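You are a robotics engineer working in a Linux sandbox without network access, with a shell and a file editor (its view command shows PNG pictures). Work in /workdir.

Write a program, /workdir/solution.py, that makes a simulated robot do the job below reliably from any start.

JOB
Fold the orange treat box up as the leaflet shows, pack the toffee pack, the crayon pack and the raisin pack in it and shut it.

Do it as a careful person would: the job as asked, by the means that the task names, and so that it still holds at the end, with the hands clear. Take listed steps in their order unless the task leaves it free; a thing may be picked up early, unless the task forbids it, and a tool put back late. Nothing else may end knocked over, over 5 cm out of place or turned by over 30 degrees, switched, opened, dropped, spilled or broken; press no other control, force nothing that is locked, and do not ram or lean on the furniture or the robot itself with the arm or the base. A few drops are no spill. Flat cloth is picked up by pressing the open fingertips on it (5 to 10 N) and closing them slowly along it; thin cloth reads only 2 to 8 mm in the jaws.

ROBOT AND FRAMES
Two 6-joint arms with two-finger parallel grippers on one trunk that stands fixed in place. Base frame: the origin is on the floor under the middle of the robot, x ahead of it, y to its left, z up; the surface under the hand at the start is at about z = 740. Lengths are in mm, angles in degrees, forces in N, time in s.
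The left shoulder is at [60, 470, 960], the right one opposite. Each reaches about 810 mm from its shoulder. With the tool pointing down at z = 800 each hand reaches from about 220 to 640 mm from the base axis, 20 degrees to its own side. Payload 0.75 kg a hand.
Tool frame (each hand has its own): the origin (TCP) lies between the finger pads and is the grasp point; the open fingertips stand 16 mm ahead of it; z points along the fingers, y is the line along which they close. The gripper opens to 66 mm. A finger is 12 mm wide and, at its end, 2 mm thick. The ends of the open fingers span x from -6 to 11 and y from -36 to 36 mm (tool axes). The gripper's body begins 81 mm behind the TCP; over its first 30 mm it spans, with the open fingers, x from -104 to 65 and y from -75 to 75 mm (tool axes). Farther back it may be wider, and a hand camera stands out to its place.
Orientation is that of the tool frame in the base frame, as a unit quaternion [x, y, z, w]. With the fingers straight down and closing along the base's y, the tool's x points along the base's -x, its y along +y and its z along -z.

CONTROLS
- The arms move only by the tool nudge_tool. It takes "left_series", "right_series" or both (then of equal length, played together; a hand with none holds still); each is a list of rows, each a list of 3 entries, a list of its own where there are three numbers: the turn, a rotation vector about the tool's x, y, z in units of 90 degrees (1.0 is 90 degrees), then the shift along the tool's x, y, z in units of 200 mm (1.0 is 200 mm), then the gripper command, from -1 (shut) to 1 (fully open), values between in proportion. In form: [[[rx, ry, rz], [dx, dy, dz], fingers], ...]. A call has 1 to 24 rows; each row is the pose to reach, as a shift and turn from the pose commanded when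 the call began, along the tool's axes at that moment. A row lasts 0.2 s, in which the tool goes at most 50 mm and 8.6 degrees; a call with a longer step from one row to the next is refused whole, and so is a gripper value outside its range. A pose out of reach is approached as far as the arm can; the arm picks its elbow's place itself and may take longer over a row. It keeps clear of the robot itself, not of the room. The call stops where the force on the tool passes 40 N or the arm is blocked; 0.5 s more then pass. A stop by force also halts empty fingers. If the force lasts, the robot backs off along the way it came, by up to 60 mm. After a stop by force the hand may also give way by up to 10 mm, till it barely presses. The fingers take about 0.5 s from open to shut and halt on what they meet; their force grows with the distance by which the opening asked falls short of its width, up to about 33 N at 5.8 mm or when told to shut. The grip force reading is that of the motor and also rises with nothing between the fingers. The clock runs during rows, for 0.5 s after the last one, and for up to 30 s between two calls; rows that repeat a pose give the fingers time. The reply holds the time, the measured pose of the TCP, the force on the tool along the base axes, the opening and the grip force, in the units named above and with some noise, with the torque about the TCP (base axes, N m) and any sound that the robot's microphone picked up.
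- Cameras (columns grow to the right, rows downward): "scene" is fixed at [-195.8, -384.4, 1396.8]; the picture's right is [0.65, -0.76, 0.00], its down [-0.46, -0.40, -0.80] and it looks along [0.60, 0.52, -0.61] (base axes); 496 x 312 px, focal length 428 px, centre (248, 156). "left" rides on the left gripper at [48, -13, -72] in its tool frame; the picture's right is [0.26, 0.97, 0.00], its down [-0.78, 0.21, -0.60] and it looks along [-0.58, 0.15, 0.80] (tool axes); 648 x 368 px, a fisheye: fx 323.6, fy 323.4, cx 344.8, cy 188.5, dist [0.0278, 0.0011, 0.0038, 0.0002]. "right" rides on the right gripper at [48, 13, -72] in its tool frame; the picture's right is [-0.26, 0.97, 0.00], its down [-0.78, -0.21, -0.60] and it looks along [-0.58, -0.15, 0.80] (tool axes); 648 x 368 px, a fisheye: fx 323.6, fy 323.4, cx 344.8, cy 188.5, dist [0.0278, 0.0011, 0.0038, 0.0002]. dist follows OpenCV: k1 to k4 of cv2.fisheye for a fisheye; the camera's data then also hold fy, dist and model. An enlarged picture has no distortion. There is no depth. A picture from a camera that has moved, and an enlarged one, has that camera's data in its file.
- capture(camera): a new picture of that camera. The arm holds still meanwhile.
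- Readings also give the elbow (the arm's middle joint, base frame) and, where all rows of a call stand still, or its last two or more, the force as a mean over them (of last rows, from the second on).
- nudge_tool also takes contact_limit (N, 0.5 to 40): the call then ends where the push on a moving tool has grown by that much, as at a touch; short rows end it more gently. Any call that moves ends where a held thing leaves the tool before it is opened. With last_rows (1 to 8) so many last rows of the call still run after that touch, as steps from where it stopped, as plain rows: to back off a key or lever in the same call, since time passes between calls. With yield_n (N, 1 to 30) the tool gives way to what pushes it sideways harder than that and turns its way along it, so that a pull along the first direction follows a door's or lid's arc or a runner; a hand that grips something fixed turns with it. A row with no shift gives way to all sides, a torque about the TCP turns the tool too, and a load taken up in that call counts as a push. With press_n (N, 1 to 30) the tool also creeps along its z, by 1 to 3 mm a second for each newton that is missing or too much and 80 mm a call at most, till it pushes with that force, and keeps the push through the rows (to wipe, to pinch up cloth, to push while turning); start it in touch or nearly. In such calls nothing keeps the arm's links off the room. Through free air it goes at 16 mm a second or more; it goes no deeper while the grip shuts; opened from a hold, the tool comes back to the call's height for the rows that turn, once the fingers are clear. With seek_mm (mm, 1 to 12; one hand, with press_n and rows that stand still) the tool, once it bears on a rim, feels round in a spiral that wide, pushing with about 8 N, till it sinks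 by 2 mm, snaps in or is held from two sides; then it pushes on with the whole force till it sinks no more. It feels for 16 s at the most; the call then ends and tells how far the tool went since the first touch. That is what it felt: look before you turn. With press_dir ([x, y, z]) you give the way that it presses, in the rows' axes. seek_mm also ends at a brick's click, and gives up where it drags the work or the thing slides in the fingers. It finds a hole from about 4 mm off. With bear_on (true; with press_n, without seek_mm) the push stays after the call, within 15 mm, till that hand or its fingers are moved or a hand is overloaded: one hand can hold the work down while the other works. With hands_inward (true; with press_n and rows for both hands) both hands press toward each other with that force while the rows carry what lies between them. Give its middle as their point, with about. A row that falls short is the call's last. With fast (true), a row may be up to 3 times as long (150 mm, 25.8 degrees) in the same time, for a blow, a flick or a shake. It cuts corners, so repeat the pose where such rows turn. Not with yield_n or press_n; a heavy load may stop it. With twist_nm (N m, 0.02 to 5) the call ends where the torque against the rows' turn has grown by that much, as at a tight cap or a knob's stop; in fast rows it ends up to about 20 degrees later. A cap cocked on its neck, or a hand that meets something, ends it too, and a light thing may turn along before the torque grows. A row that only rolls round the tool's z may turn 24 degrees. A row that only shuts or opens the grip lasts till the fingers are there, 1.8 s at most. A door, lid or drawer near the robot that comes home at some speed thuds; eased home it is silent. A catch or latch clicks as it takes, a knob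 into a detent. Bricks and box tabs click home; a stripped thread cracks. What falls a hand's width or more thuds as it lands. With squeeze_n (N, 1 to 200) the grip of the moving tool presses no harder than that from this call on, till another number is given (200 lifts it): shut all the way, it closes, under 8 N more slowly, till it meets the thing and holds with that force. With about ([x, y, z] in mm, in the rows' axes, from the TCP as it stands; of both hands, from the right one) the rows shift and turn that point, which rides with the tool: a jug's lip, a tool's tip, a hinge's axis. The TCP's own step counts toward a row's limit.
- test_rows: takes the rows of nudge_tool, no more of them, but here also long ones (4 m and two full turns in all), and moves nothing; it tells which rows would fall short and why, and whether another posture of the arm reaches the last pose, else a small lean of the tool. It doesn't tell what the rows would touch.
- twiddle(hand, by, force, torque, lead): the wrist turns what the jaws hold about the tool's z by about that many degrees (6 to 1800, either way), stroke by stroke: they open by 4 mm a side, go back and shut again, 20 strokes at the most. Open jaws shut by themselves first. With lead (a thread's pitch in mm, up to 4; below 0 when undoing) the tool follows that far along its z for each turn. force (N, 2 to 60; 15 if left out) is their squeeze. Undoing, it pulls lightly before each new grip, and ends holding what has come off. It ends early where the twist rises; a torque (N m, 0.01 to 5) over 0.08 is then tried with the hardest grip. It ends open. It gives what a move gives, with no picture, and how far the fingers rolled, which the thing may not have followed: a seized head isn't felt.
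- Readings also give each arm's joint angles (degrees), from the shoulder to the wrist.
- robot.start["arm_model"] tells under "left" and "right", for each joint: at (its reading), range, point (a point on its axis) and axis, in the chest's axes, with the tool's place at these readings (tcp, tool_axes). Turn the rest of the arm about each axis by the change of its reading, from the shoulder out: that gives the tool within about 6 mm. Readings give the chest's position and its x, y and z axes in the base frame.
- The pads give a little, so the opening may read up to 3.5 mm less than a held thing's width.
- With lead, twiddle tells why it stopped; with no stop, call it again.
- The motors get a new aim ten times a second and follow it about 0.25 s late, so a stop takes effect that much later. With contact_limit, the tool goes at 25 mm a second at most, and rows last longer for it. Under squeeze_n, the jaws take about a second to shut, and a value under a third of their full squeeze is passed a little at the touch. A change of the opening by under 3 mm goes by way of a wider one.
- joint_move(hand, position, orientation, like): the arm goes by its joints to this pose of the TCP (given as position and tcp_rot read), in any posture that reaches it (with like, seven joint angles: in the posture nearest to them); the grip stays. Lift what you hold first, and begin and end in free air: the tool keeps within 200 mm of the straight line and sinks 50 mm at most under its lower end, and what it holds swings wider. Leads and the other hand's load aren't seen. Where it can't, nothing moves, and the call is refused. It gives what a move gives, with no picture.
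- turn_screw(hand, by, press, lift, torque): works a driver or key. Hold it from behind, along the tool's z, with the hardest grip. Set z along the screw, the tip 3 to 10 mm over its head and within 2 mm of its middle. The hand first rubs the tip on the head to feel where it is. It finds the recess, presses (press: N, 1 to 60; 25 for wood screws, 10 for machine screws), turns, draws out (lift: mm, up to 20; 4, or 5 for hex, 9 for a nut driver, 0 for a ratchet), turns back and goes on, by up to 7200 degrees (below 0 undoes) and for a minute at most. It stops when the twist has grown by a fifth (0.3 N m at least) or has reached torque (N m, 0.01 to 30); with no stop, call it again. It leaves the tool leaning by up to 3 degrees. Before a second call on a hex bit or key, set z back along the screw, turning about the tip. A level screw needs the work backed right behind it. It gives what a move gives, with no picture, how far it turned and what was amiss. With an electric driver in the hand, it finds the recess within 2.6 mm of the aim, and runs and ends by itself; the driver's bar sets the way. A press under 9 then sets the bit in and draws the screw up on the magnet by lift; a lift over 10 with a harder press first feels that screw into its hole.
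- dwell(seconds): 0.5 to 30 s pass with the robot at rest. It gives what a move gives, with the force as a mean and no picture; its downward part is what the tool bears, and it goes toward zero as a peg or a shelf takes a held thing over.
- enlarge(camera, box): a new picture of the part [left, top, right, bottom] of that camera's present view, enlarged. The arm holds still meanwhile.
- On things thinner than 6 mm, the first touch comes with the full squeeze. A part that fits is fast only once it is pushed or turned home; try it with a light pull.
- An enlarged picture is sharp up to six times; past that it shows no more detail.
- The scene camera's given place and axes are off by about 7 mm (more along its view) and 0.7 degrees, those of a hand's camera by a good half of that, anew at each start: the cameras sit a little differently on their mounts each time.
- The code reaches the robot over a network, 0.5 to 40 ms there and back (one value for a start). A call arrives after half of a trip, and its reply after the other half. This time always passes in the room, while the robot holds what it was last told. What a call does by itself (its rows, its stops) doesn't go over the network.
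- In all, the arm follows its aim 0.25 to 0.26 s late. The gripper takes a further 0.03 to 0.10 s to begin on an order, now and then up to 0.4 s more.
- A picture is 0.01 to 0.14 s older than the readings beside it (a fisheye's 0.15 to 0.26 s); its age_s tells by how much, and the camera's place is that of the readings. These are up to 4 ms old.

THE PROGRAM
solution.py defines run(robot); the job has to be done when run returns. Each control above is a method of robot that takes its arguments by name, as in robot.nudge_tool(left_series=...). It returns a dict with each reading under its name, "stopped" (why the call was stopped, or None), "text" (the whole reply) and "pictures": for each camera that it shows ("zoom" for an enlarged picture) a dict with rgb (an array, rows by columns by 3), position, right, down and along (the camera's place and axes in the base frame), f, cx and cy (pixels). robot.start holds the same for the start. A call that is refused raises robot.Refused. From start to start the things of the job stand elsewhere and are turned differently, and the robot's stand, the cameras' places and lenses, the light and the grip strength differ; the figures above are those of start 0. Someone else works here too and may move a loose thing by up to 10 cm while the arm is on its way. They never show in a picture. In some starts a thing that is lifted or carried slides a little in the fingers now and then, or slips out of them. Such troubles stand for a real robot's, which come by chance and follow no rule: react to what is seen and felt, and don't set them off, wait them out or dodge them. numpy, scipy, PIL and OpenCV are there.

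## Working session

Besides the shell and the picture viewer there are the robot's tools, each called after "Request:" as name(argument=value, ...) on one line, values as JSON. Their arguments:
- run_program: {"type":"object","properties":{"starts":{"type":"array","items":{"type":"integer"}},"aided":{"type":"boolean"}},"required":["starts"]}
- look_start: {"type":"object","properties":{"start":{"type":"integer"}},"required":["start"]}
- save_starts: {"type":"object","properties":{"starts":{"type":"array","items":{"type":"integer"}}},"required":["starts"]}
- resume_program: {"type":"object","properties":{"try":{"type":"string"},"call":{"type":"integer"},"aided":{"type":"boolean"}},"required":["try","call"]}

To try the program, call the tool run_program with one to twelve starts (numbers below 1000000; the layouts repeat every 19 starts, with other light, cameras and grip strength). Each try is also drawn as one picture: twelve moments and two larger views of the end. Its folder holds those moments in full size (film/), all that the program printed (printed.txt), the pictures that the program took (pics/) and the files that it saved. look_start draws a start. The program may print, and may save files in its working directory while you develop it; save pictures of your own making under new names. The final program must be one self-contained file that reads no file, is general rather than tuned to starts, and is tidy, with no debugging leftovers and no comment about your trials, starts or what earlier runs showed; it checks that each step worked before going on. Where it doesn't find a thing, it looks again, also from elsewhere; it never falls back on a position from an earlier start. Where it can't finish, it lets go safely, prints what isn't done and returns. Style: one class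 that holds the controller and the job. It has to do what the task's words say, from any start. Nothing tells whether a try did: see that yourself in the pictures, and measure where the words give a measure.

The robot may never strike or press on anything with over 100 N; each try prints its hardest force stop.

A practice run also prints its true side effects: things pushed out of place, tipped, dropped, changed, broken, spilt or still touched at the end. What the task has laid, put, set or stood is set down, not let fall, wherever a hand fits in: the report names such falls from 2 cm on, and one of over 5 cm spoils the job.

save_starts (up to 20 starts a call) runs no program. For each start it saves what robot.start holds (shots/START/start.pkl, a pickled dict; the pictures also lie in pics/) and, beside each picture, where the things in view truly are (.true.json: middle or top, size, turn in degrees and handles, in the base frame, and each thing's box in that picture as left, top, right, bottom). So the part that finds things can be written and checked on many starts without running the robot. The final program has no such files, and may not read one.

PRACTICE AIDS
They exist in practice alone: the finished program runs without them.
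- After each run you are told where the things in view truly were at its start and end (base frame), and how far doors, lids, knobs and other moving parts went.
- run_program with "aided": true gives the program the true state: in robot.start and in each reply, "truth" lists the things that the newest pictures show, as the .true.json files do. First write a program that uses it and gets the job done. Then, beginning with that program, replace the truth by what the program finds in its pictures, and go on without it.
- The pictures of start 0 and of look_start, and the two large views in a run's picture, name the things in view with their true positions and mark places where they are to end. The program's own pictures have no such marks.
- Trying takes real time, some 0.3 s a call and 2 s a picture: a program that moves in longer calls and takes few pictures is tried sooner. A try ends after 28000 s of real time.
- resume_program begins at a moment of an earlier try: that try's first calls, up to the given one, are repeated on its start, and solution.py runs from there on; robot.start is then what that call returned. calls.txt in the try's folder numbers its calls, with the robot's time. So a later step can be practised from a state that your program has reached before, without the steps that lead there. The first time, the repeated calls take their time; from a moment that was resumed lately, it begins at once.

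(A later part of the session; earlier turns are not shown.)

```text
truly, parts that move: orange treat box front wall turns from 90 (shut) to 0 (open) degrees: 0 at the start, 0 to 146.4 on the way, 83.3 at the end; orange treat box left front ear turns from 90 (shut) to 0 (open) degrees: -0 at the start, -36.4 to 157.1 on the way, 89.4 at the end; orange treat box left outer wall turns from 90 (shut) to 0 (open) degrees: -0 at the start, -0.1 to 90.3 on the way, 89.4 at the end; orange treat box left wall top turns from 90 (shut) to 0 (open) degrees: -0 at the start, -0.7 to 97.3 on the way, 88.2 at the end; orange treat box left inner wall turns from 90 (shut) to 0 (open) degrees: 0 at the start, 0 to 109.7 on the way, 90.9 at the end; orange treat box right front ear turns from 90 (shut) to 0 (open) degrees: -0 at the start, -27.8 to 159.3 on the way, 89.4 at the end; orange treat box right inner wall turns from 90 (shut) to 0 (open) degrees: 0 at the start, 0 to 109.8 on the way, 94.2 at the end; orange treat box back wall turns from 90 (shut) to 0 (open) degrees: -0 at the start, -0 to 91.6 on the way, 91.3 at the end
Setback while shutting the lid: the lid has sprung open.
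Setback while shutting the lid: the lid has sprung open.
Not done: shutting the lid.

start 120: the program ran to its end; ended at 986 s after 526 calls; force stops 0; side effects: none; picture: runs/092_start120/film.png
truly, at the start (base frame, mm): orange treat box middle [328.0, 157.0, 741.0], turned -78.0 degrees; toffee pack middle [278.0, -51.0, 749.0], turned -117.0 degrees; orange treat box inside top [332.0, 158.0, 743.0], turned -78.0 degrees; crayon pack middle [499.0, -18.0, 748.0], turned -91.0 degrees; raisin pack middle [533.0, -128.0, 749.0], turned -53.0 degrees; orange treat box left back ear middle [380.0, 272.0, 741.0], turned to 0.0 degrees (shut 90.0, open 0.0); orange treat box left outer wall middle [305.0, 262.0, 741.0], turned to -0.0 degrees (shut 90.0, open 0.0); orange treat box left lid wing middle [457.0, 276.0, 741.0], turned to 0.0 degrees (shut 90.0, open 0.0); orange treat box left wall top middle [300.0, 290.0, 741.0], turned to -0.0 degrees (shut 90.0, open 0.0); orange treat box right inner wall middle [362.0, -2.0, 741.0], turned to 0.0 degrees (shut 90.0, open 0.0); orange treat box left inner wall middle [294.0, 316.0, 741.0], turned to 0.0 degrees (shut 90.0, open 0.0); orange treat box back wall middle [403.0, 173.0, 741.0], turned to -0.0 degrees (shut 90.0, open 0.0); orange treat box right wall top middle [357.0, 24.0, 741.0], turned to -0.0 degrees (shut 90.0, open 0.0); orange treat box lid middle [475.0, 188.0, 741.0], turned to -0.0 degrees (shut 90.0, open 0.0); handle tip middle [309.0, 392.0, 746.0], turned 0.0 degrees; orange treat box left front ear middle [234.0, 241.0, 741.0], turned to -0.0 degrees (shut 90.0, open 0.0)
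truly, at the end (base frame, mm): orange treat box inside top [397.0, 77.0, 743.0], turned -87.0 degrees; handle tip middle [309.0, 392.0, 746.0], turned 0.0 degrees; orange treat box left wall top middle [388.0, 157.0, 791.0], turned to 81.9 degrees (shut 90.0, open 0.0); orange treat box left front ear middle [356.0, 155.0, 767.0], turned to 89.4 degrees (shut 90.0, open 0.0); orange treat box left outer wall middle [388.0, 160.0, 766.0], turned to 89.4 degrees (shut 90.0, open 0.0); orange treat box left inner wall middle [389.0, 153.0, 768.0], turned to 97.2 degrees (shut 90.0, open 0.0); orange treat box left lid wing middle [389.0, 149.0, 771.0], turned to 88.7 degrees (shut 90.0, open 0.0); mug middle [597.0, -330.0, 927.0], turned -160.0 degrees; orange treat box right wall top middle [398.0, -4.0, 791.0], turned to 78.7 degrees (shut 90.0, open 0.0); ball of twine middle [559.0, 382.0, 776.0], turned -99.0 degrees; eyelet bucket middle [360.0, 565.0, 812.0], turned 147.0 degrees; orange treat box lid middle [393.0, 77.0, 788.0], turned to 91.1 degrees (shut 90.0, open 0.0); orange treat box right front ear middle [365.0, -5.0, 767.0], turned to 89.4 degrees (shut 90.0, open 0.0); orange treat box right outer wall middle [398.0, -7.0, 766.0], turned to 89.5 degrees (shut 90.0, open 0.0); orange treat box right inner wall middle [397.0, 0.0, 768.0], turned to 100.3 degrees (shut 90.0, open 0.0); orange treat box right lid wing middle [397.0, 4.0, 771.0], turned to 88.7 degrees (shut 90.0, open 0.0)
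truly, parts that move: orange treat box left back ear turns from 90 (shut) to 0 (open) degrees: 0 at the start, -38.9 to 160.9 on the way, 89.4 at the end; orange treat box left outer wall turns from 90 (shut) to 0 (open) degrees: -0 at the start, -0.4 to 90.5 on the way, 89.4 at the end; orange treat box left lid wing turns from 90 (shut) to 0 (open) degrees: 0 at the start, -12.6 to 145.7 on the way, 88.7 at the end; orange treat box left wall top turns from 90 (shut) to 0 (open) degrees: -0 at the start, -0.5 to 97.3 on the way, 81.9 at the end; orange treat box right inner wall turns from 90 (shut) to 0 (open) degrees: 0 at the start, 0 to 110.7 on the way, 100.3 at the end; orange treat box left inner wall turns from 90 (shut) to 0 (open) degrees: 0 at the start, 0 to 110.9 on the way, 97.2 at the end; orange treat box back wall turns from 90 (shut) to 0 (open) degrees: -0 at the start, -0.1 to 92.7 on the way, 91.6 at the end; orange treat box right wall top turns from 90 (shut) to 0 (open) degrees: -0 at the start, -0 to 93.6 on the way, 78.7 at the end
The box is folded, packed and shut.

start 123: the program ran to its end; ended at 1039 s after 560 calls; force stops 0; side effects: none; picture: runs/092_start123/film.png
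truly, at the start (base frame, mm): orange treat box middle [369.0, 139.0, 741.0], turned -105.0 degrees; toffee pack middle [252.0, -88.0, 749.0], turned -97.0 degrees; orange treat box inside top [373.0, 138.0, 743.0], turned -105.0 degrees; crayon pack middle [417.0, -76.0, 748.0], turned -103.0 degrees; raisin pack middle [502.0, -163.0, 749.0], turned -93.0 degrees; orange treat box right inner wall middle [325.0, -18.0, 741.0], turned to 0.0 degrees (shut 90.0, open 0.0); orange treat box right wall top middle [333.0, 8.0, 741.0], turned to -0.0 degrees (shut 90.0, open 0.0); orange treat box right outer wall middle [340.0, 35.0, 741.0], turned to -0.0 degrees (shut 90.0, open 0.0); orange treat box right back ear middle [413.0, 21.0, 741.0], turned to 0.0 degrees (shut 90.0, open 0.0); orange treat box right front ear middle [270.0, 60.0, 741.0], turned to -0.0 degrees (shut 90.0, open 0.0); orange treat box front wall middle [296.0, 159.0, 741.0], turned to 0.0 degrees (shut 90.0, open 0.0); orange treat box right lid wing middle [491.0, 12.0, 741.0], turned to 0.0 degrees (shut 90.0, open 0.0); orange treat box left front ear middle [324.0, 257.0, 741.0], turned to -0.0 degrees (shut 90.0, open 0.0); orange treat box back wall middle [442.0, 119.0, 741.0], turned to -0.0 degrees (shut 90.0, open 0.0); mug middle [597.0, -330.0, 927.0], turned -160.0 degrees; orange treat box left outer wall middle [397.0, 243.0, 741.0], turned to -0.0 degrees (shut 90.0, open 0.0)
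truly, at the end (base frame, mm): orange treat box inside top [397.0, 79.0, 743.0], turned -87.0 degrees; orange treat box left wall top middle [389.0, 159.0, 791.0], turned to 82.4 degrees (shut 90.0, open 0.0); orange treat box left front ear middle [356.0, 157.0, 767.0], turned to 89.4 degrees (shut 90.0, open 0.0); orange treat box left outer wall middle [388.0, 162.0, 766.0], turned to 89.4 degrees (shut 90.0, open 0.0); orange treat box left inner wall middle [389.0, 155.0, 768.0], turned to 96.7 degrees (shut 90.0, open 0.0); orange treat box left lid wing middle [390.0, 151.0, 771.0], turned to 88.7 degrees (shut 90.0, open 0.0); tipped twine middle [420.0, 416.0, 742.0]; mug middle [597.0, -330.0, 927.0], turned -160.0 degrees; ball of twine middle [564.0, 310.0, 776.0], turned -56.0 degrees; orange treat box right wall top middle [398.0, -2.0, 791.0], turned to 80.8 degrees (shut 90.0, open 0.0); orange treat box lid middle [395.0, 79.0, 788.0], turned to 92.5 degrees (shut 90.0, open 0.0); orange treat box right front ear middle [365.0, -3.0, 767.0], turned to 89.4 degrees (shut 90.0, open 0.0); orange treat box front wall middle [339.0, 75.0, 765.0], turned to 82.8 degrees (shut 90.0, open 0.0); orange treat box tuck flap middle [345.0, 75.0, 765.0], turned to 86.6 degrees (shut 90.0, open 0.0); orange treat box right outer wall middle [398.0, -5.0, 766.0], turned to 89.5 degrees (shut 90.0, open 0.0); orange treat box right inner wall middle [398.0, 2.0, 768.0], turned to 98.2 degrees (shut 90.0, open 0.0)
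truly, parts that move: orange treat box right inner wall turns from 90 (shut) to 0 (open) degrees: 0 at the start, 0 to 111.1 on the way, 98.2 at the end; orange treat box right wall top turns from 90 (shut) to 0 (open) degrees: -0 at the start, -0 to 92.9 on the way, 80.8 at the end; orange treat box right outer wall turns from 90 (shut) to 0 (open) degrees: -0 at the start, -0.2 to 93.5 on the way, 89.5 at the end; orange treat box right back ear turns from 90 (shut) to 0 (open) degrees: 0 at the start, -23.2 to 156.3 on the way, 89.4 at the end; orange treat box right front ear turns from 90 (shut) to 0 (open) degrees: -0 at the start, -28.7 to 161 on the way, 89.4 at the end; orange treat box front wall turns from 90 (shut) to 0 (open) degrees: 0 at the start, 0 to 146.5 on the way, 82.8 at the end; orange treat box right lid wing turns from 90 (shut) to 0 (open) degrees: 0 at the start, 0 to 148.2 on the way, 88.7 at the end; orange treat box left front ear turns from 90 (shut) to 0 (open) degrees: -0 at the start, -37.6 to 152.6 on the way, 89.4 at the end
Setback while laying it out: the crayon pack is not in the fingers.
The box is folded, packed and shut.

start 124: the program ran to its end; ended at 985 s after 528 calls; force stops 0; side effects: none; picture: runs/092_start124/film.png
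truly, at the start (base frame, mm): orange treat box middle [360.0, 168.0, 741.0], turned -98.0 degrees; toffee pack middle [399.0, -58.0, 749.0], turned -65.0 degrees; orange treat box inside top [364.0, 167.0, 743.0], turned -98.0 degrees; crayon pack middle [266.0, -131.0, 748.0], turned -116.0 degrees; raisin pack middle [449.0, -165.0, 749.0], turned -70.0 degrees; orange treat box back wall middle [436.0, 158.0, 741.0], turned to -0.0 degrees (shut 90.0, open 0.0); orange treat box left outer wall middle [375.0, 275.0, 741.0], turned to -0.0 degrees (shut 90.0, open 0.0); orange treat box front wall middle [285.0, 178.0, 741.0], turned to 0.0 degrees (shut 90.0, open 0.0); orange treat box left back ear middle [448.0, 259.0, 741.0], turned to 0.0 degrees (shut 90.0, open 0.0); orange treat box left wall top middle [378.0, 302.0, 741.0], turned to -0.0 degrees (shut 90.0, open 0.0); orange treat box left front ear middle [300.0, 279.0, 741.0], turned to -0.0 degrees (shut 90.0, open 0.0); orange treat box right outer wall middle [346.0, 61.0, 741.0], turned to -0.0 degrees (shut 90.0, open 0.0); orange treat box right back ear middle [421.0, 57.0, 741.0], turned to 0.0 degrees (shut 90.0, open 0.0); orange treat box lid middle [510.0, 148.0, 741.0], turned to -0.0 degrees (shut 90.0, open 0.0); orange treat box left inner wall middle [382.0, 329.0, 741.0], turned to 0.0 degrees (shut 90.0, open 0.0); orange treat box right front ear middle [273.0, 76.0, 741.0], turned to -0.0 degrees (shut 90.0, open 0.0)
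truly, at the end (base frame, mm): orange treat box inside top [378.0, 77.0, 743.0], turned -86.0 degrees; orange treat box left wall top middle [369.0, 157.0, 791.0], turned to 83.7 degrees (shut 90.0, open 0.0); handle tip middle [309.0, 392.0, 746.0], turned 0.0 degrees; orange treat box left outer wall middle [369.0, 160.0, 766.0], turned to 89.4 degrees (shut 90.0, open 0.0); orange treat box left front ear middle [336.0, 155.0, 767.0], turned to 89.4 degrees (shut 90.0, open 0.0); orange treat box left inner wall middle [369.0, 153.0, 768.0], turned to 95.4 degrees (shut 90.0, open 0.0); orange treat box left lid wing middle [374.0, 149.0, 771.0], turned to 88.7 degrees (shut 90.0, open 0.0); tipped twine middle [420.0, 416.0, 742.0]; mug middle [597.0, -330.0, 927.0], turned -160.0 degrees; orange treat box right wall top middle [379.0, -3.0, 791.0], turned to 76.9 degrees (shut 90.0, open 0.0); orange treat box lid middle [379.0, 77.0, 788.0], turned to 96.5 degrees (shut 90.0, open 0.0); orange treat box right front ear middle [347.0, -5.0, 767.0], turned to 89.4 degrees (shut 90.0, open 0.0); orange treat box right outer wall middle [379.0, -7.0, 766.0], turned to 89.5 degrees (shut 90.0, open 0.0); eyelet bucket middle [360.0, 565.0, 812.0], turned 147.0 degrees; orange treat box right inner wall middle [379.0, 0.0, 768.0], turned to 102.1 degrees (shut 90.0, open 0.0); orange treat box tuck flap middle [327.0, 74.0, 765.0], turned to 81.9 degrees (shut 90.0, open 0.0)
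truly, parts that move: orange treat box back wall turns from 90 (shut) to 0 (open) degrees: -0 at the start, -0.1 to 86.1 on the way, 86.1 at the end; orange treat box left outer wall turns from 90 (shut) to 0 (open) degrees: -0 at the start, -0.1 to 90.4 on the way, 89.4 at the end; orange treat box front wall turns from 90 (shut) to 0 (open) degrees: 0 at the start, 0 to 146.3 on the way, 82.8 at the end; orange treat box left back ear turns from 90 (shut) to 0 (open) degrees: 0 at the start, -39.5 to 154.8 on the way, 89.4 at the end; orange treat box left wall top turns from 90 (shut) to 0 (open) degrees: -0 at the start, -0.4 to 97.8 on the way, 83.7 at the end; orange treat box left front ear turns from 90 (shut) to 0 (open) degrees: -0 at the start, -37.2 to 162.4 on the way, 89.4 at the end; orange treat box right outer wall turns from 90 (shut) to 0 (open) degrees: -0 at the start, -0.1 to 92.4 on the way, 89.5 at the end; orange treat box right back ear turns from 90 (shut) to 0 (open) degrees: 0 at the start, -14.2 to 164 on the way, 89.4 at the end
The box is folded, packed and shut.

start 125: the program ran to its end; ended at 1017 s after 540 calls; force stops 0; side effects: none; picture: runs/092_start125/film.png
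truly, at the start (base frame, mm): orange treat box middle [286.0, 144.0, 741.0], turned -75.0 degrees; toffee pack middle [308.0, -170.0, 749.0], turned -78.0 degrees; orange treat box inside top [290.0, 145.0, 743.0], turned -75.0 degrees; crayon pack middle [485.0, -4.0, 748.0], turned -99.0 degrees; raisin pack middle [398.0, -101.0, 749.0], turned -114.0 degrees; orange treat box back wall middle [360.0, 164.0, 741.0], turned to -0.0 degrees (shut 90.0, open 0.0); orange treat box lid middle [432.0, 182.0, 741.0], turned to -0.0 degrees (shut 90.0, open 0.0); orange treat box left back ear middle [333.0, 262.0, 741.0], turned to 0.0 degrees (shut 90.0, open 0.0); orange treat box left lid wing middle [410.0, 269.0, 741.0], turned to 0.0 degrees (shut 90.0, open 0.0); orange treat box right back ear middle [384.0, 64.0, 741.0], turned to 0.0 degrees (shut 90.0, open 0.0); orange treat box right lid wing middle [455.0, 96.0, 741.0], turned to 0.0 degrees (shut 90.0, open 0.0); orange treat box tuck flap middle [500.0, 200.0, 741.0], turned to -0.0 degrees (shut 90.0, open 0.0); orange treat box left outer wall middle [259.0, 249.0, 741.0], turned to -0.0 degrees (shut 90.0, open 0.0); orange treat box right outer wall middle [313.0, 40.0, 741.0], turned to -0.0 degrees (shut 90.0, open 0.0); orange treat box left wall top middle [252.0, 276.0, 741.0], turned to -0.0 degrees (shut 90.0, open 0.0); orange treat box front wall middle [213.0, 125.0, 741.0], turned to 0.0 degrees (shut 90.0, open 0.0)
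truly, at the end (base frame, mm): orange treat box inside top [389.0, 77.0, 743.0], turned -85.0 degrees; handle tip middle [309.0, 392.0, 746.0], turned 0.0 degrees; orange treat box left wall top middle [378.0, 156.0, 791.0], turned to 82.3 degrees (shut 90.0, open 0.0); orange treat box left outer wall middle [377.0, 160.0, 766.0], turned to 89.4 degrees (shut 90.0, open 0.0); orange treat box left front ear middle [345.0, 153.0, 767.0], turned to 89.4 degrees (shut 90.0, open 0.0); orange treat box left inner wall middle [378.0, 153.0, 768.0], turned to 96.8 degrees (shut 90.0, open 0.0); orange treat box left lid wing middle [380.0, 149.0, 771.0], turned to 88.7 degrees (shut 90.0, open 0.0); tipped twine middle [420.0, 416.0, 742.0]; mug middle [597.0, -330.0, 927.0], turned -160.0 degrees; orange treat box right wall top middle [392.0, -4.0, 791.0], turned to 80.0 degrees (shut 90.0, open 0.0); orange treat box lid middle [387.0, 77.0, 788.0], turned to 92.9 degrees (shut 90.0, open 0.0); eyelet bucket middle [360.0, 565.0, 812.0], turned 147.0 degrees; orange treat box right front ear middle [360.0, -6.0, 767.0], turned to 89.4 degrees (shut 90.0, open 0.0); orange treat box right outer wall middle [393.0, -7.0, 766.0], turned to 89.5 degrees (shut 90.0, open 0.0); orange treat box right inner wall middle [392.0, 0.0, 768.0], turned to 99.1 degrees (shut 90.0, open 0.0); orange treat box right lid wing middle [393.0, 4.0, 771.0], turned to 88.7 degrees (shut 90.0, open 0.0)
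truly, parts that move: orange treat box back wall turns from 90 (shut) to 0 (open) degrees: -0 at the start, -0 to 92.7 on the way, 89.8 at the end; orange treat box lid turns from 90 (shut) to 0 (open) degrees: -0 at the start, -7 to 93 on the way, 92.9 at the end; orange treat box left back ear turns from 90 (shut) to 0 (open) degrees: 0 at the start, -40.4 to 162.7 on the way, 89.4 at the end; orange treat box left lid wing turns from 90 (shut) to 0 (open) degrees: 0 at the start, -14.4 to 145.7 on the way, 88.7 at the end; orange treat box right back ear turns from 90 (shut) to 0 (open) degrees: 0 at the start, -26 to 155.3 on the way, 89.4 at the end; orange treat box right lid wing turns from 90 (shut) to 0 (open) degrees: 0 at the start, -0.4 to 146.6 on the way, 88.7 at the end; orange treat box tuck flap turns from 90 (shut) to 0 (open) degrees: -0 at the start, -28.3 to 112.1 on the way, 86.1 at the end; orange treat box left outer wall turns from 90 (shut) to 0 (open) degrees: -0 at the start, -4.6 to 90.4 on the way, 89.4 at the end
The box is folded, packed and shut.

start 127: the program ran to its end; ended at 1096 s after 582 calls; force stops 0; side effects: none; picture: runs/092_start127/film.png
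truly, at the start (base frame, mm): orange treat box middle [300.0, 144.0, 741.0], turned -116.0 degrees; toffee pack middle [253.0, -137.0, 749.0], turned -102.0 degrees; orange treat box inside top [303.0, 143.0, 743.0], turned -116.0 degrees; crayon pack middle [499.0, -55.0, 748.0], turned -62.0 degrees; raisin pack middle [516.0, -132.0, 749.0], turned -66.0 degrees; orange treat box back wall middle [368.0, 111.0, 741.0], turned to -0.0 degrees (shut 90.0, open 0.0); orange treat box left outer wall middle [347.0, 241.0, 741.0], turned to -0.0 degrees (shut 90.0, open 0.0); orange treat box front wall middle [232.0, 178.0, 741.0], turned to 0.0 degrees (shut 90.0, open 0.0); orange treat box left back ear middle [412.0, 203.0, 741.0], turned to 0.0 degrees (shut 90.0, open 0.0); orange treat box left wall top middle [360.0, 266.0, 741.0], turned to -0.0 degrees (shut 90.0, open 0.0); orange treat box left front ear middle [278.0, 269.0, 741.0], turned to -0.0 degrees (shut 90.0, open 0.0); orange treat box right outer wall middle [252.0, 47.0, 741.0], turned to -0.0 degrees (shut 90.0, open 0.0); orange treat box left inner wall middle [371.0, 291.0, 741.0], turned to 0.0 degrees (shut 90.0, open 0.0); orange treat box right back ear middle [322.0, 20.0, 741.0], turned to 0.0 degrees (shut 90.0, open 0.0); orange treat box lid middle [435.0, 78.0, 741.0], turned to -0.0 degrees (shut 90.0, open 0.0); orange treat box right front ear middle [188.0, 86.0, 741.0], turned to -0.0 degrees (shut 90.0, open 0.0)
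truly, at the end (base frame, mm): orange treat box inside top [393.0, 74.0, 743.0], turned -86.0 degrees; orange treat box left wall top middle [384.0, 154.0, 791.0], turned to 83.1 degrees (shut 90.0, open 0.0); handle tip middle [309.0, 392.0, 746.0], turned 0.0 degrees; orange treat box left front ear middle [352.0, 152.0, 767.0], turned to 89.4 degrees (shut 90.0, open 0.0); orange treat box left outer wall middle [384.0, 157.0, 766.0], turned to 89.4 degrees (shut 90.0, open 0.0); orange treat box left inner wall middle [385.0, 150.0, 768.0], turned to 95.9 degrees (shut 90.0, open 0.0); orange treat box left lid wing middle [385.0, 146.0, 771.0], turned to 88.7 degrees (shut 90.0, open 0.0); handle tip middle [309.0, 440.0, 746.0], turned 0.0 degrees; tipped twine middle [420.0, 416.0, 742.0]; mug middle [597.0, -330.0, 927.0], turned -160.0 degrees; orange treat box right wall top middle [395.0, -6.0, 791.0], turned to 83.4 degrees (shut 90.0, open 0.0); orange treat box lid middle [390.0, 74.0, 788.0], turned to 91.1 degrees (shut 90.0, open 0.0); orange treat box right front ear middle [362.0, -8.0, 767.0], turned to 89.4 degrees (shut 90.0, open 0.0); eyelet bucket middle [360.0, 565.0, 812.0], turned 147.0 degrees; orange treat box right outer wall middle [395.0, -9.0, 766.0], turned to 89.4 degrees (shut 90.0, open 0.0); ball of twine middle [581.0, 339.0, 776.0], turned -65.0 degrees
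truly, parts that move: orange treat box back wall turns from 90 (shut) to 0 (open) degrees: -0 at the start, -0 to 92.6 on the way, 91.6 at the end; orange treat box left outer wall turns from 90 (shut) to 0 (open) degrees: -0 at the start, -0.1 to 90.5 on the way, 89.4 at the end; orange treat box front wall turns from 90 (shut) to 0 (open) degrees: 0 at the start, 0 to 146.4 on the way, 83.3 at the end; orange treat box left back ear turns from 90 (shut) to 0 (open) degrees: 0 at the start, -39 to 160.1 on the way, 89.4 at the end; orange treat box left wall top turns from 90 (shut) to 0 (open) degrees: -0 at the start, -0.6 to 96.6 on the way, 83.1 at the end; orange treat box left front ear turns from 90 (shut) to 0 (open) degrees: -0 at the start, -37.2 to 153 on the way, 89.4 at the end; orange treat box right outer wall turns from 90 (shut) to 0 (open) degrees: -0 at the start, -0.1 to 91.7 on the way, 89.4 at the end; orange treat box left inner wall turns from 90 (shut) to 0 (open) degrees: 0 at the start, 0 to 109.7 on the way, 95.9 at the end
Setback while shutting the lid: the lid has sprung open.
The box is folded, packed and shut.

start 128: the program ran to its end; ended at 992 s after 527 calls; force stops 0; side effects: none; picture: runs/092_start128/film.png
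truly, at the start (base frame, mm): orange treat box middle [356.0, 96.0, 741.0], turned -110.0 degrees; toffee pack middle [309.0, -141.0, 749.0], turned -112.0 degrees; orange treat box inside top [360.0, 95.0, 743.0], turned -110.0 degrees; crayon pack middle [405.0, -117.0, 748.0], turned -81.0 degrees; raisin pack middle [536.0, -151.0, 749.0], turned -73.0 degrees; orange treat box right inner wall middle [301.0, -57.0, 741.0], turned to 0.0 degrees (shut 90.0, open 0.0); orange treat box right wall top middle [310.0, -31.0, 741.0], turned to -0.0 degrees (shut 90.0, open 0.0); orange treat box right back ear middle [392.0, -25.0, 741.0], turned to 0.0 degrees (shut 90.0, open 0.0); orange treat box right outer wall middle [320.0, -5.0, 741.0], turned to -0.0 degrees (shut 90.0, open 0.0); orange treat box right lid wing middle [468.0, -39.0, 741.0], turned to 0.0 degrees (shut 90.0, open 0.0); orange treat box right front ear middle [251.0, 26.0, 741.0], turned to -0.0 degrees (shut 90.0, open 0.0); orange treat box front wall middle [285.0, 122.0, 741.0], turned to 0.0 degrees (shut 90.0, open 0.0); mug middle [597.0, -330.0, 927.0], turned -160.0 degrees; orange treat box left front ear middle [321.0, 218.0, 741.0], turned to -0.0 degrees (shut 90.0, open 0.0); orange treat box back wall middle [428.0, 70.0, 741.0], turned to -0.0 degrees (shut 90.0, open 0.0); orange treat box left outer wall middle [393.0, 198.0, 741.0], turned to -0.0 degrees (shut 90.0, open 0.0)
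truly, at the end (base frame, mm): orange treat box middle [385.0, 75.0, 741.0], turned -90.0 degrees; orange treat box inside top [389.0, 75.0, 743.0], turned -90.0 degrees; orange treat box left wall top middle [385.0, 155.0, 791.0], turned to 83.1 degrees (shut 90.0, open 0.0); orange treat box left front ear middle [353.0, 155.0, 767.0], turned to 89.6 degrees (shut 90.0, open 0.0); orange treat box left outer wall middle [385.0, 158.0, 766.0], turned to 89.4 degrees (shut 90.0, open 0.0); orange treat box left inner wall middle [385.0, 151.0, 768.0], turned to 96.0 degrees (shut 90.0, open 0.0); orange treat box left lid wing middle [385.0, 147.0, 771.0], turned to 88.7 degrees (shut 90.0, open 0.0); mug middle [597.0, -330.0, 927.0], turned -160.0 degrees; orange treat box right wall top middle [385.0, -6.0, 791.0], turned to 82.1 degrees (shut 90.0, open 0.0); orange treat box right front ear middle [353.0, -5.0, 767.0], turned to 89.4 degrees (shut 90.0, open 0.0); orange treat box lid middle [386.0, 75.0, 788.0], turned to 91.1 degrees (shut 90.0, open 0.0); orange treat box right outer wall middle [385.0, -9.0, 766.0], turned to 89.4 degrees (shut 90.0, open 0.0); orange treat box right inner wall middle [385.0, -2.0, 768.0], turned to 97.0 degrees (shut 90.0, open 0.0); orange treat box right lid wing middle [385.0, 2.0, 771.0], turned to 88.7 degrees (shut 90.0, open 0.0); ball of twine middle [587.0, 355.0, 776.0], turned -91.0 degrees; orange treat box front wall middle [331.0, 75.0, 765.0], turned to 82.8 degrees (shut 90.0, open 0.0)
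truly, parts that move: orange treat box right inner wall turns from 90 (shut) to 0 (open) degrees: 0 at the start, 0 to 111.2 on the way, 97 at the end; orange treat box right wall top turns from 90 (shut) to 0 (open) degrees: -0 at the start, -0 to 94.7 on the way, 82.1 at the end; orange treat box right back ear turns from 90 (shut) to 0 (open) degrees: 0 at the start, -27.7 to 161.7 on the way, 89.4 at the end; orange treat box right outer wall turns from 90 (shut) to 0 (open) degrees: -0 at the start, -0.1 to 91.3 on the way, 89.4 at the end; orange treat box right lid wing turns from 90 (shut) to 0 (open) degrees: 0 at the start, 0 to 147.7 on the way, 88.7 at the end; orange treat box right front ear turns from 90 (shut) to 0 (open) degrees: -0 at the start, -27.6 to 156.9 on the way, 89.4 at the end; orange treat box front wall turns from 90 (shut) to 0 (open) degrees: 0 at the start, 0 to 146.3 on the way, 82.8 at the end; orange treat box left front ear turns from 90 (shut) to 0 (open) degrees: -0 at the start, -36.4 to 156.7 on the way, 89.6 at the end
Setback while packing: the crayon pack is not in the fingers.
The box is folded, packed and shut.

start 129: the program ran to its end; ended at 1032 s after 547 calls; force stops 0; side effects: none; picture: runs/092_start129/film.png
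truly, at the start (base frame, mm): orange treat box middle [362.0, 140.0, 741.0], turned -58.0 degrees; toffee pack middle [264.0, -43.0, 749.0], turned -58.0 degrees; orange treat box inside top [366.0, 142.0, 743.0], turned -58.0 degrees; crayon pack middle [347.0, -158.0, 748.0], turned -88.0 degrees; raisin pack middle [516.0, -125.0, 749.0], turned -96.0 degrees; orange treat box left back ear middle [371.0, 266.0, 741.0], turned to 0.0 degrees (shut 90.0, open 0.0); orange treat box left outer wall middle [305.0, 231.0, 741.0], turned to -0.0 degrees (shut 90.0, open 0.0); orange treat box back wall middle [427.0, 181.0, 741.0], turned to -0.0 degrees (shut 90.0, open 0.0); orange treat box left wall top middle [290.0, 255.0, 741.0], turned to -0.0 degrees (shut 90.0, open 0.0); orange treat box left inner wall middle [275.0, 278.0, 741.0], turned to 0.0 degrees (shut 90.0, open 0.0); orange treat box left lid wing middle [443.0, 296.0, 741.0], turned to 0.0 degrees (shut 90.0, open 0.0); orange treat box left front ear middle [245.0, 187.0, 741.0], turned to -0.0 degrees (shut 90.0, open 0.0); orange treat box lid middle [489.0, 220.0, 741.0], turned to -0.0 degrees (shut 90.0, open 0.0); orange treat box front wall middle [298.0, 100.0, 741.0], turned to 0.0 degrees (shut 90.0, open 0.0); orange treat box right inner wall middle [449.0, 2.0, 741.0], turned to 0.0 degrees (shut 90.0, open 0.0); orange treat box right front ear middle [353.0, 14.0, 741.0], turned to -0.0 degrees (shut 90.0, open 0.0)
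truly, at the end (base frame, mm): orange treat box inside top [387.0, 60.0, 743.0], turned -90.0 degrees; handle tip middle [309.0, 392.0, 746.0], turned 0.0 degrees; orange treat box left wall top middle [383.0, 141.0, 791.0], turned to 82.9 degrees (shut 90.0, open 0.0); orange treat box left front ear middle [350.0, 140.0, 767.0], turned to 89.4 degrees (shut 90.0, open 0.0); orange treat box left outer wall middle [383.0, 144.0, 766.0], turned to 89.4 degrees (shut 90.0, open 0.0); tipped twine middle [420.0, 416.0, 742.0]; orange treat box left inner wall middle [383.0, 137.0, 768.0], turned to 96.2 degrees (shut 90.0, open 0.0); orange treat box left lid wing middle [383.0, 133.0, 771.0], turned to 88.7 degrees (shut 90.0, open 0.0); orange treat box right wall top middle [382.0, -20.0, 791.0], turned to 83.7 degrees (shut 90.0, open 0.0); mug middle [597.0, -330.0, 927.0], turned -160.0 degrees; orange treat box right front ear middle [350.0, -20.0, 767.0], turned to 89.4 degrees (shut 90.0, open 0.0); orange treat box right outer wall middle [382.0, -23.0, 766.0], turned to 89.4 degrees (shut 90.0, open 0.0); orange treat box right inner wall middle [382.0, -16.0, 768.0], turned to 95.4 degrees (shut 90.0, open 0.0); orange treat box right lid wing middle [382.0, -12.0, 771.0], turned to 88.7 degrees (shut 90.0, open 0.0); eyelet bucket middle [360.0, 565.0, 812.0], turned 147.0 degrees; orange treat box lid middle [383.0, 60.0, 788.0], turned to 91.1 degrees (shut 90.0, open 0.0)
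truly, parts that move: orange treat box left back ear turns from 90 (shut) to 0 (open) degrees: 0 at the start, -39.3 to 156.4 on the way, 89.4 at the end; orange treat box left outer wall turns from 90 (shut) to 0 (open) degrees: -0 at the start, -0.1 to 90.4 on the way, 89.4 at the end; orange treat box back wall turns from 90 (shut) to 0 (open) degrees: -0 at the start, -0.1 to 92.6 on the way, 91.6 at the end; orange treat box left wall top turns from 90 (shut) to 0 (open) degrees: -0 at the start, -0.7 to 95.6 on the way, 82.9 at the end; orange treat box left inner wall turns from 90 (shut) to 0 (open) degrees: 0 at the start, 0 to 110.8 on the way, 96.2 at the end; orange treat box left lid wing turns from 90 (shut) to 0 (open) degrees: 0 at the start, -0.7 to 146.1 on the way, 88.7 at the end; orange treat box left front ear turns from 90 (shut) to 0 (open) degrees: -0 at the start, -36.5 to 156 on the way, 89.4 at the end; orange treat box lid turns from 90 (shut) to 0 (open) degrees: -0 at the start, -6.1 to 91.1 on the way, 91.1 at the end
Setback while packing: the toffee pack is not in the fingers.
The box is folded, packed and shut.

start 131: the program ran to its end; ended at 957 s after 502 calls; force stops 0; side effects: none; picture: runs/092_start131/film.png
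truly, at the start (base frame, mm): orange treat box middle [337.0, 163.0, 741.0], turned -77.0 degrees; toffee pack middle [303.0, -159.0, 749.0], turned -89.0 degrees; orange treat box inside top [341.0, 164.0, 743.0], turned -77.0 degrees; crayon pack middle [469.0, -44.0, 748.0], turned -103.0 degrees; raisin pack middle [549.0, -149.0, 749.0], turned -64.0 degrees; orange treat box back wall middle [411.0, 180.0, 741.0], turned to -0.0 degrees (shut 90.0, open 0.0); orange treat box left back ear middle [387.0, 279.0, 741.0], turned to 0.0 degrees (shut 90.0, open 0.0); orange treat box left outer wall middle [313.0, 269.0, 741.0], turned to -0.0 degrees (shut 90.0, open 0.0); orange treat box lid middle [484.0, 197.0, 741.0], turned to -0.0 degrees (shut 90.0, open 0.0); orange treat box left lid wing middle [465.0, 284.0, 741.0], turned to 0.0 degrees (shut 90.0, open 0.0); orange treat box left wall top middle [307.0, 296.0, 741.0], turned to -0.0 degrees (shut 90.0, open 0.0); orange treat box left inner wall middle [301.0, 322.0, 741.0], turned to 0.0 degrees (shut 90.0, open 0.0); orange treat box front wall middle [263.0, 147.0, 741.0], turned to 0.0 degrees (shut 90.0, open 0.0); orange treat box left front ear middle [241.0, 246.0, 741.0], turned to -0.0 degrees (shut 90.0, open 0.0); orange treat box right back ear middle [432.0, 80.0, 741.0], turned to 0.0 degrees (shut 90.0, open 0.0); orange treat box right lid wing middle [504.0, 110.0, 741.0], turned to 0.0 degrees (shut 90.0, open 0.0)
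truly, at the end (base frame, mm): orange treat box inside top [394.0, 75.0, 743.0], turned -90.0 degrees; orange treat box left wall top middle [389.0, 155.0, 791.0], turned to 80.5 degrees (shut 90.0, open 0.0); handle tip middle [309.0, 392.0, 746.0], turned 0.0 degrees; orange treat box left front ear middle [357.0, 155.0, 767.0], turned to 89.4 degrees (shut 90.0, open 0.0); orange treat box left outer wall middle [389.0, 158.0, 766.0], turned to 89.5 degrees (shut 90.0, open 0.0); orange treat box left inner wall middle [389.0, 151.0, 768.0], turned to 98.6 degrees (shut 90.0, open 0.0); orange treat box left lid wing middle [389.0, 147.0, 771.0], turned to 88.7 degrees (shut 90.0, open 0.0); handle tip middle [309.0, 440.0, 746.0], turned 0.0 degrees; tipped twine middle [420.0, 416.0, 742.0]; mug middle [597.0, -330.0, 927.0], turned -160.0 degrees; orange treat box right wall top middle [390.0, -5.0, 791.0], turned to 83.4 degrees (shut 90.0, open 0.0); orange treat box lid middle [390.0, 75.0, 788.0], turned to 91.1 degrees (shut 90.0, open 0.0); ball of twine middle [574.0, 359.0, 776.0], turned -57.0 degrees; eyelet bucket middle [360.0, 565.0, 812.0], turned 147.0 degrees; orange treat box right front ear middle [358.0, -5.0, 767.0], turned to 89.6 degrees (shut 90.0, open 0.0); orange treat box right outer wall middle [390.0, -9.0, 766.0], turned to 89.4 degrees (shut 90.0, open 0.0)
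truly, parts that move: orange treat box back wall turns from 90 (shut) to 0 (open) degrees: -0 at the start, -0 to 92.7 on the way, 91.6 at the end; orange treat box left back ear turns from 90 (shut) to 0 (open) degrees: 0 at the start, -38.8 to 159.2 on the way, 89.4 at the end; orange treat box left outer wall turns from 90 (shut) to 0 (open) degrees: -0 at the start, -0.1 to 90.2 on the way, 89.5 at the end; orange treat box lid turns from 90 (shut) to 0 (open) degrees: -0 at the start, -5.7 to 91.1 on the way, 91.1 at the end; orange treat box left lid wing turns from 90 (shut) to 0 (open) degrees: 0 at the start, 0 to 147 on the way, 88.7 at the end; orange treat box left wall top turns from 90 (shut) to 0 (open) degrees: -0 at the start, -0.6 to 96.7 on the way, 80.5 at the end; orange treat box left inner wall turns from 90 (shut) to 0 (open) degrees: 0 at the start, 0 to 111.4 on the way, 98.6 at the end; orange treat box front wall turns from 90 (shut) to 0 (open) degrees: 0 at the start, 0 to 146.3 on the way, 82.8 at the end
The box is folded, packed and shut.

start 132: the program ran to its end; ended at 1043 s after 550 calls; force stops 1, the hardest at 43 N; side effects: none; picture: runs/092_start132/film.png
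truly, at the start (base frame, mm): orange treat box middle [406.0, 111.0, 741.0], turned -64.0 degrees; toffee pack middle [359.0, -102.0, 749.0], turned -63.0 degrees; orange treat box inside top [410.0, 113.0, 743.0], turned -64.0 degrees; crayon pack middle [472.0, -165.0, 748.0], turned -81.0 degrees; raisin pack middle [488.0, -102.0, 749.0], turned -63.0 degrees; orange treat box left outer wall middle [360.0, 209.0, 741.0], turned to -0.0 degrees (shut 90.0, open 0.0); orange treat box back wall middle [475.0, 144.0, 741.0], turned to -0.0 degrees (shut 90.0, open 0.0); orange treat box front wall middle [338.0, 79.0, 741.0], turned to 0.0 degrees (shut 90.0, open 0.0); orange treat box left wall top middle [348.0, 234.0, 741.0], turned to -0.0 degrees (shut 90.0, open 0.0); orange treat box left back ear middle [430.0, 236.0, 741.0], turned to 0.0 degrees (shut 90.0, open 0.0); orange treat box left front ear middle [295.0, 171.0, 741.0], turned to -0.0 degrees (shut 90.0, open 0.0); orange treat box left inner wall middle [336.0, 258.0, 741.0], turned to 0.0 degrees (shut 90.0, open 0.0); orange treat box right outer wall middle [453.0, 14.0, 741.0], turned to -0.0 degrees (shut 90.0, open 0.0); orange treat box lid middle [542.0, 176.0, 741.0], turned to -0.0 degrees (shut 90.0, open 0.0); orange treat box left lid wing middle [505.0, 257.0, 741.0], turned to 0.0 degrees (shut 90.0, open 0.0); orange treat box right back ear middle [518.0, 51.0, 741.0], turned to 0.0 degrees (shut 90.0, open 0.0)
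truly, at the end (base frame, mm): orange treat box inside top [387.0, 73.0, 743.0], turned -91.0 degrees; orange treat box left wall top middle [384.0, 153.0, 791.0], turned to 85.9 degrees (shut 90.0, open 0.0); orange treat box left front ear middle [351.0, 153.0, 767.0], turned to 89.5 degrees (shut 90.0, open 0.0); orange treat box left outer wall middle [384.0, 156.0, 766.0], turned to 89.4 degrees (shut 90.0, open 0.0); orange treat box left lid wing middle [383.0, 145.0, 771.0], turned to 88.7 degrees (shut 90.0, open 0.0); orange treat box left inner wall middle [383.0, 149.0, 767.0], turned to 93.3 degrees (shut 90.0, open 0.0); orange treat box right wall top middle [382.0, -8.0, 791.0], turned to 83.9 degrees (shut 90.0, open 0.0); tipped twine middle [470.0, 416.0, 742.0]; orange treat box right front ear middle [349.0, -7.0, 767.0], turned to 89.4 degrees (shut 90.0, open 0.0); orange treat box right outer wall middle [382.0, -11.0, 766.0], turned to 89.4 degrees (shut 90.0, open 0.0); orange treat box right inner wall middle [382.0, -4.0, 768.0], turned to 95.2 degrees (shut 90.0, open 0.0); orange treat box lid middle [383.0, 73.0, 788.0], turned to 91.1 degrees (shut 90.0, open 0.0); orange treat box right lid wing middle [382.0, 0.0, 771.0], turned to 88.7 degrees (shut 90.0, open 0.0); orange treat box front wall middle [328.0, 73.0, 766.0], turned to 83.1 degrees (shut 90.0, open 0.0); orange treat box tuck flap middle [334.0, 73.0, 765.0], turned to 88.2 degrees (shut 90.0, open 0.0); orange treat box back wall middle [433.0, 72.0, 766.0], turned to 91.6 degrees (shut 90.0, open 0.0)
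truly, parts that move: orange treat box left outer wall turns from 90 (shut) to 0 (open) degrees: -0 at the start, -0.1 to 90.4 on the way, 89.4 at the end; orange treat box back wall turns from 90 (shut) to 0 (open) degrees: -0 at the start, -0.1 to 91.6 on the way, 91.6 at the end; orange treat box front wall turns from 90 (shut) to 0 (open) degrees: 0 at the start, 0 to 146 on the way, 83.1 at the end; orange treat box left wall top turns from 90 (shut) to 0 (open) degrees: -0 at the start, -0.7 to 98.2 on the way, 85.9 at the end; orange treat box left back ear turns from 90 (shut) to 0 (open) degrees: 0 at the start, -38.2 to 160.5 on the way, 89.4 at the end; orange treat box left front ear turns from 90 (shut) to 0 (open) degrees: -0 at the start, -37.8 to 153.1 on the way, 89.5 at the end; orange treat box left inner wall turns from 90 (shut) to 0 (open) degrees: 0 at the start, 0 to 110.3 on the way, 93.3 at the end; orange treat box right outer wall turns from 90 (shut) to 0 (open) degrees: -0 at the start, -5.7 to 92.4 on the way, 89.4 at the end
Setback while folding in the ears: a move was cut short: stopped in row 2 (left hand): the force on the tool passed its limit at 43 N (the readings are from after the stop); the commanded pose is now the measured one.
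Setback while folding the side walls: the left hand cannot reach [377. 312. 792.].
The box is folded, packed and shut.
```

```bash
cd /workdir && ls && wc -l src/*.py && ls -d *092* runs/*092* 2>/dev/null
```

```text
__pycache__
b
cal.py
core0.py
core1.py
des.py
dev.py
dev_old.py
ev
ex
geo.py
kin.py
kin0.py
last
lg
lib.py
ma
mock.py
mont.py
pics
plot.py
pnp5.pkl
pnp6.pkl
runs
sh
shots
solution.py
src
src_089
src_091
src_092
start0
sub.py
t.py
t10.py
t11.py
t12.py
t13.py
t14.py
t15.py
t16.py
t17.py
t18.py
t2.py
t3.py
t4.py
t5.py
t6.py
t7.py
t8.py
t8b.py
t9.py
tol.py
v
vis0.py
vz.py
  186 src/a_head.py
   58 src/b_box.py
  284 src/c_see.py
  148 src/d_poses.py
  271 src/m_ctrl.py
  110 src/n_look.py
  659 src/p_job.py
    4 src/z_run.py
 1720 total
runs/092_start114
runs/092_start115
runs/092_start119
runs/092_start120
runs/092_start123
runs/092_start124
runs/092_start125
runs/092_start127
runs/092_start128
runs/092_start129
runs/092_start131
runs/092_start132
src_092
```

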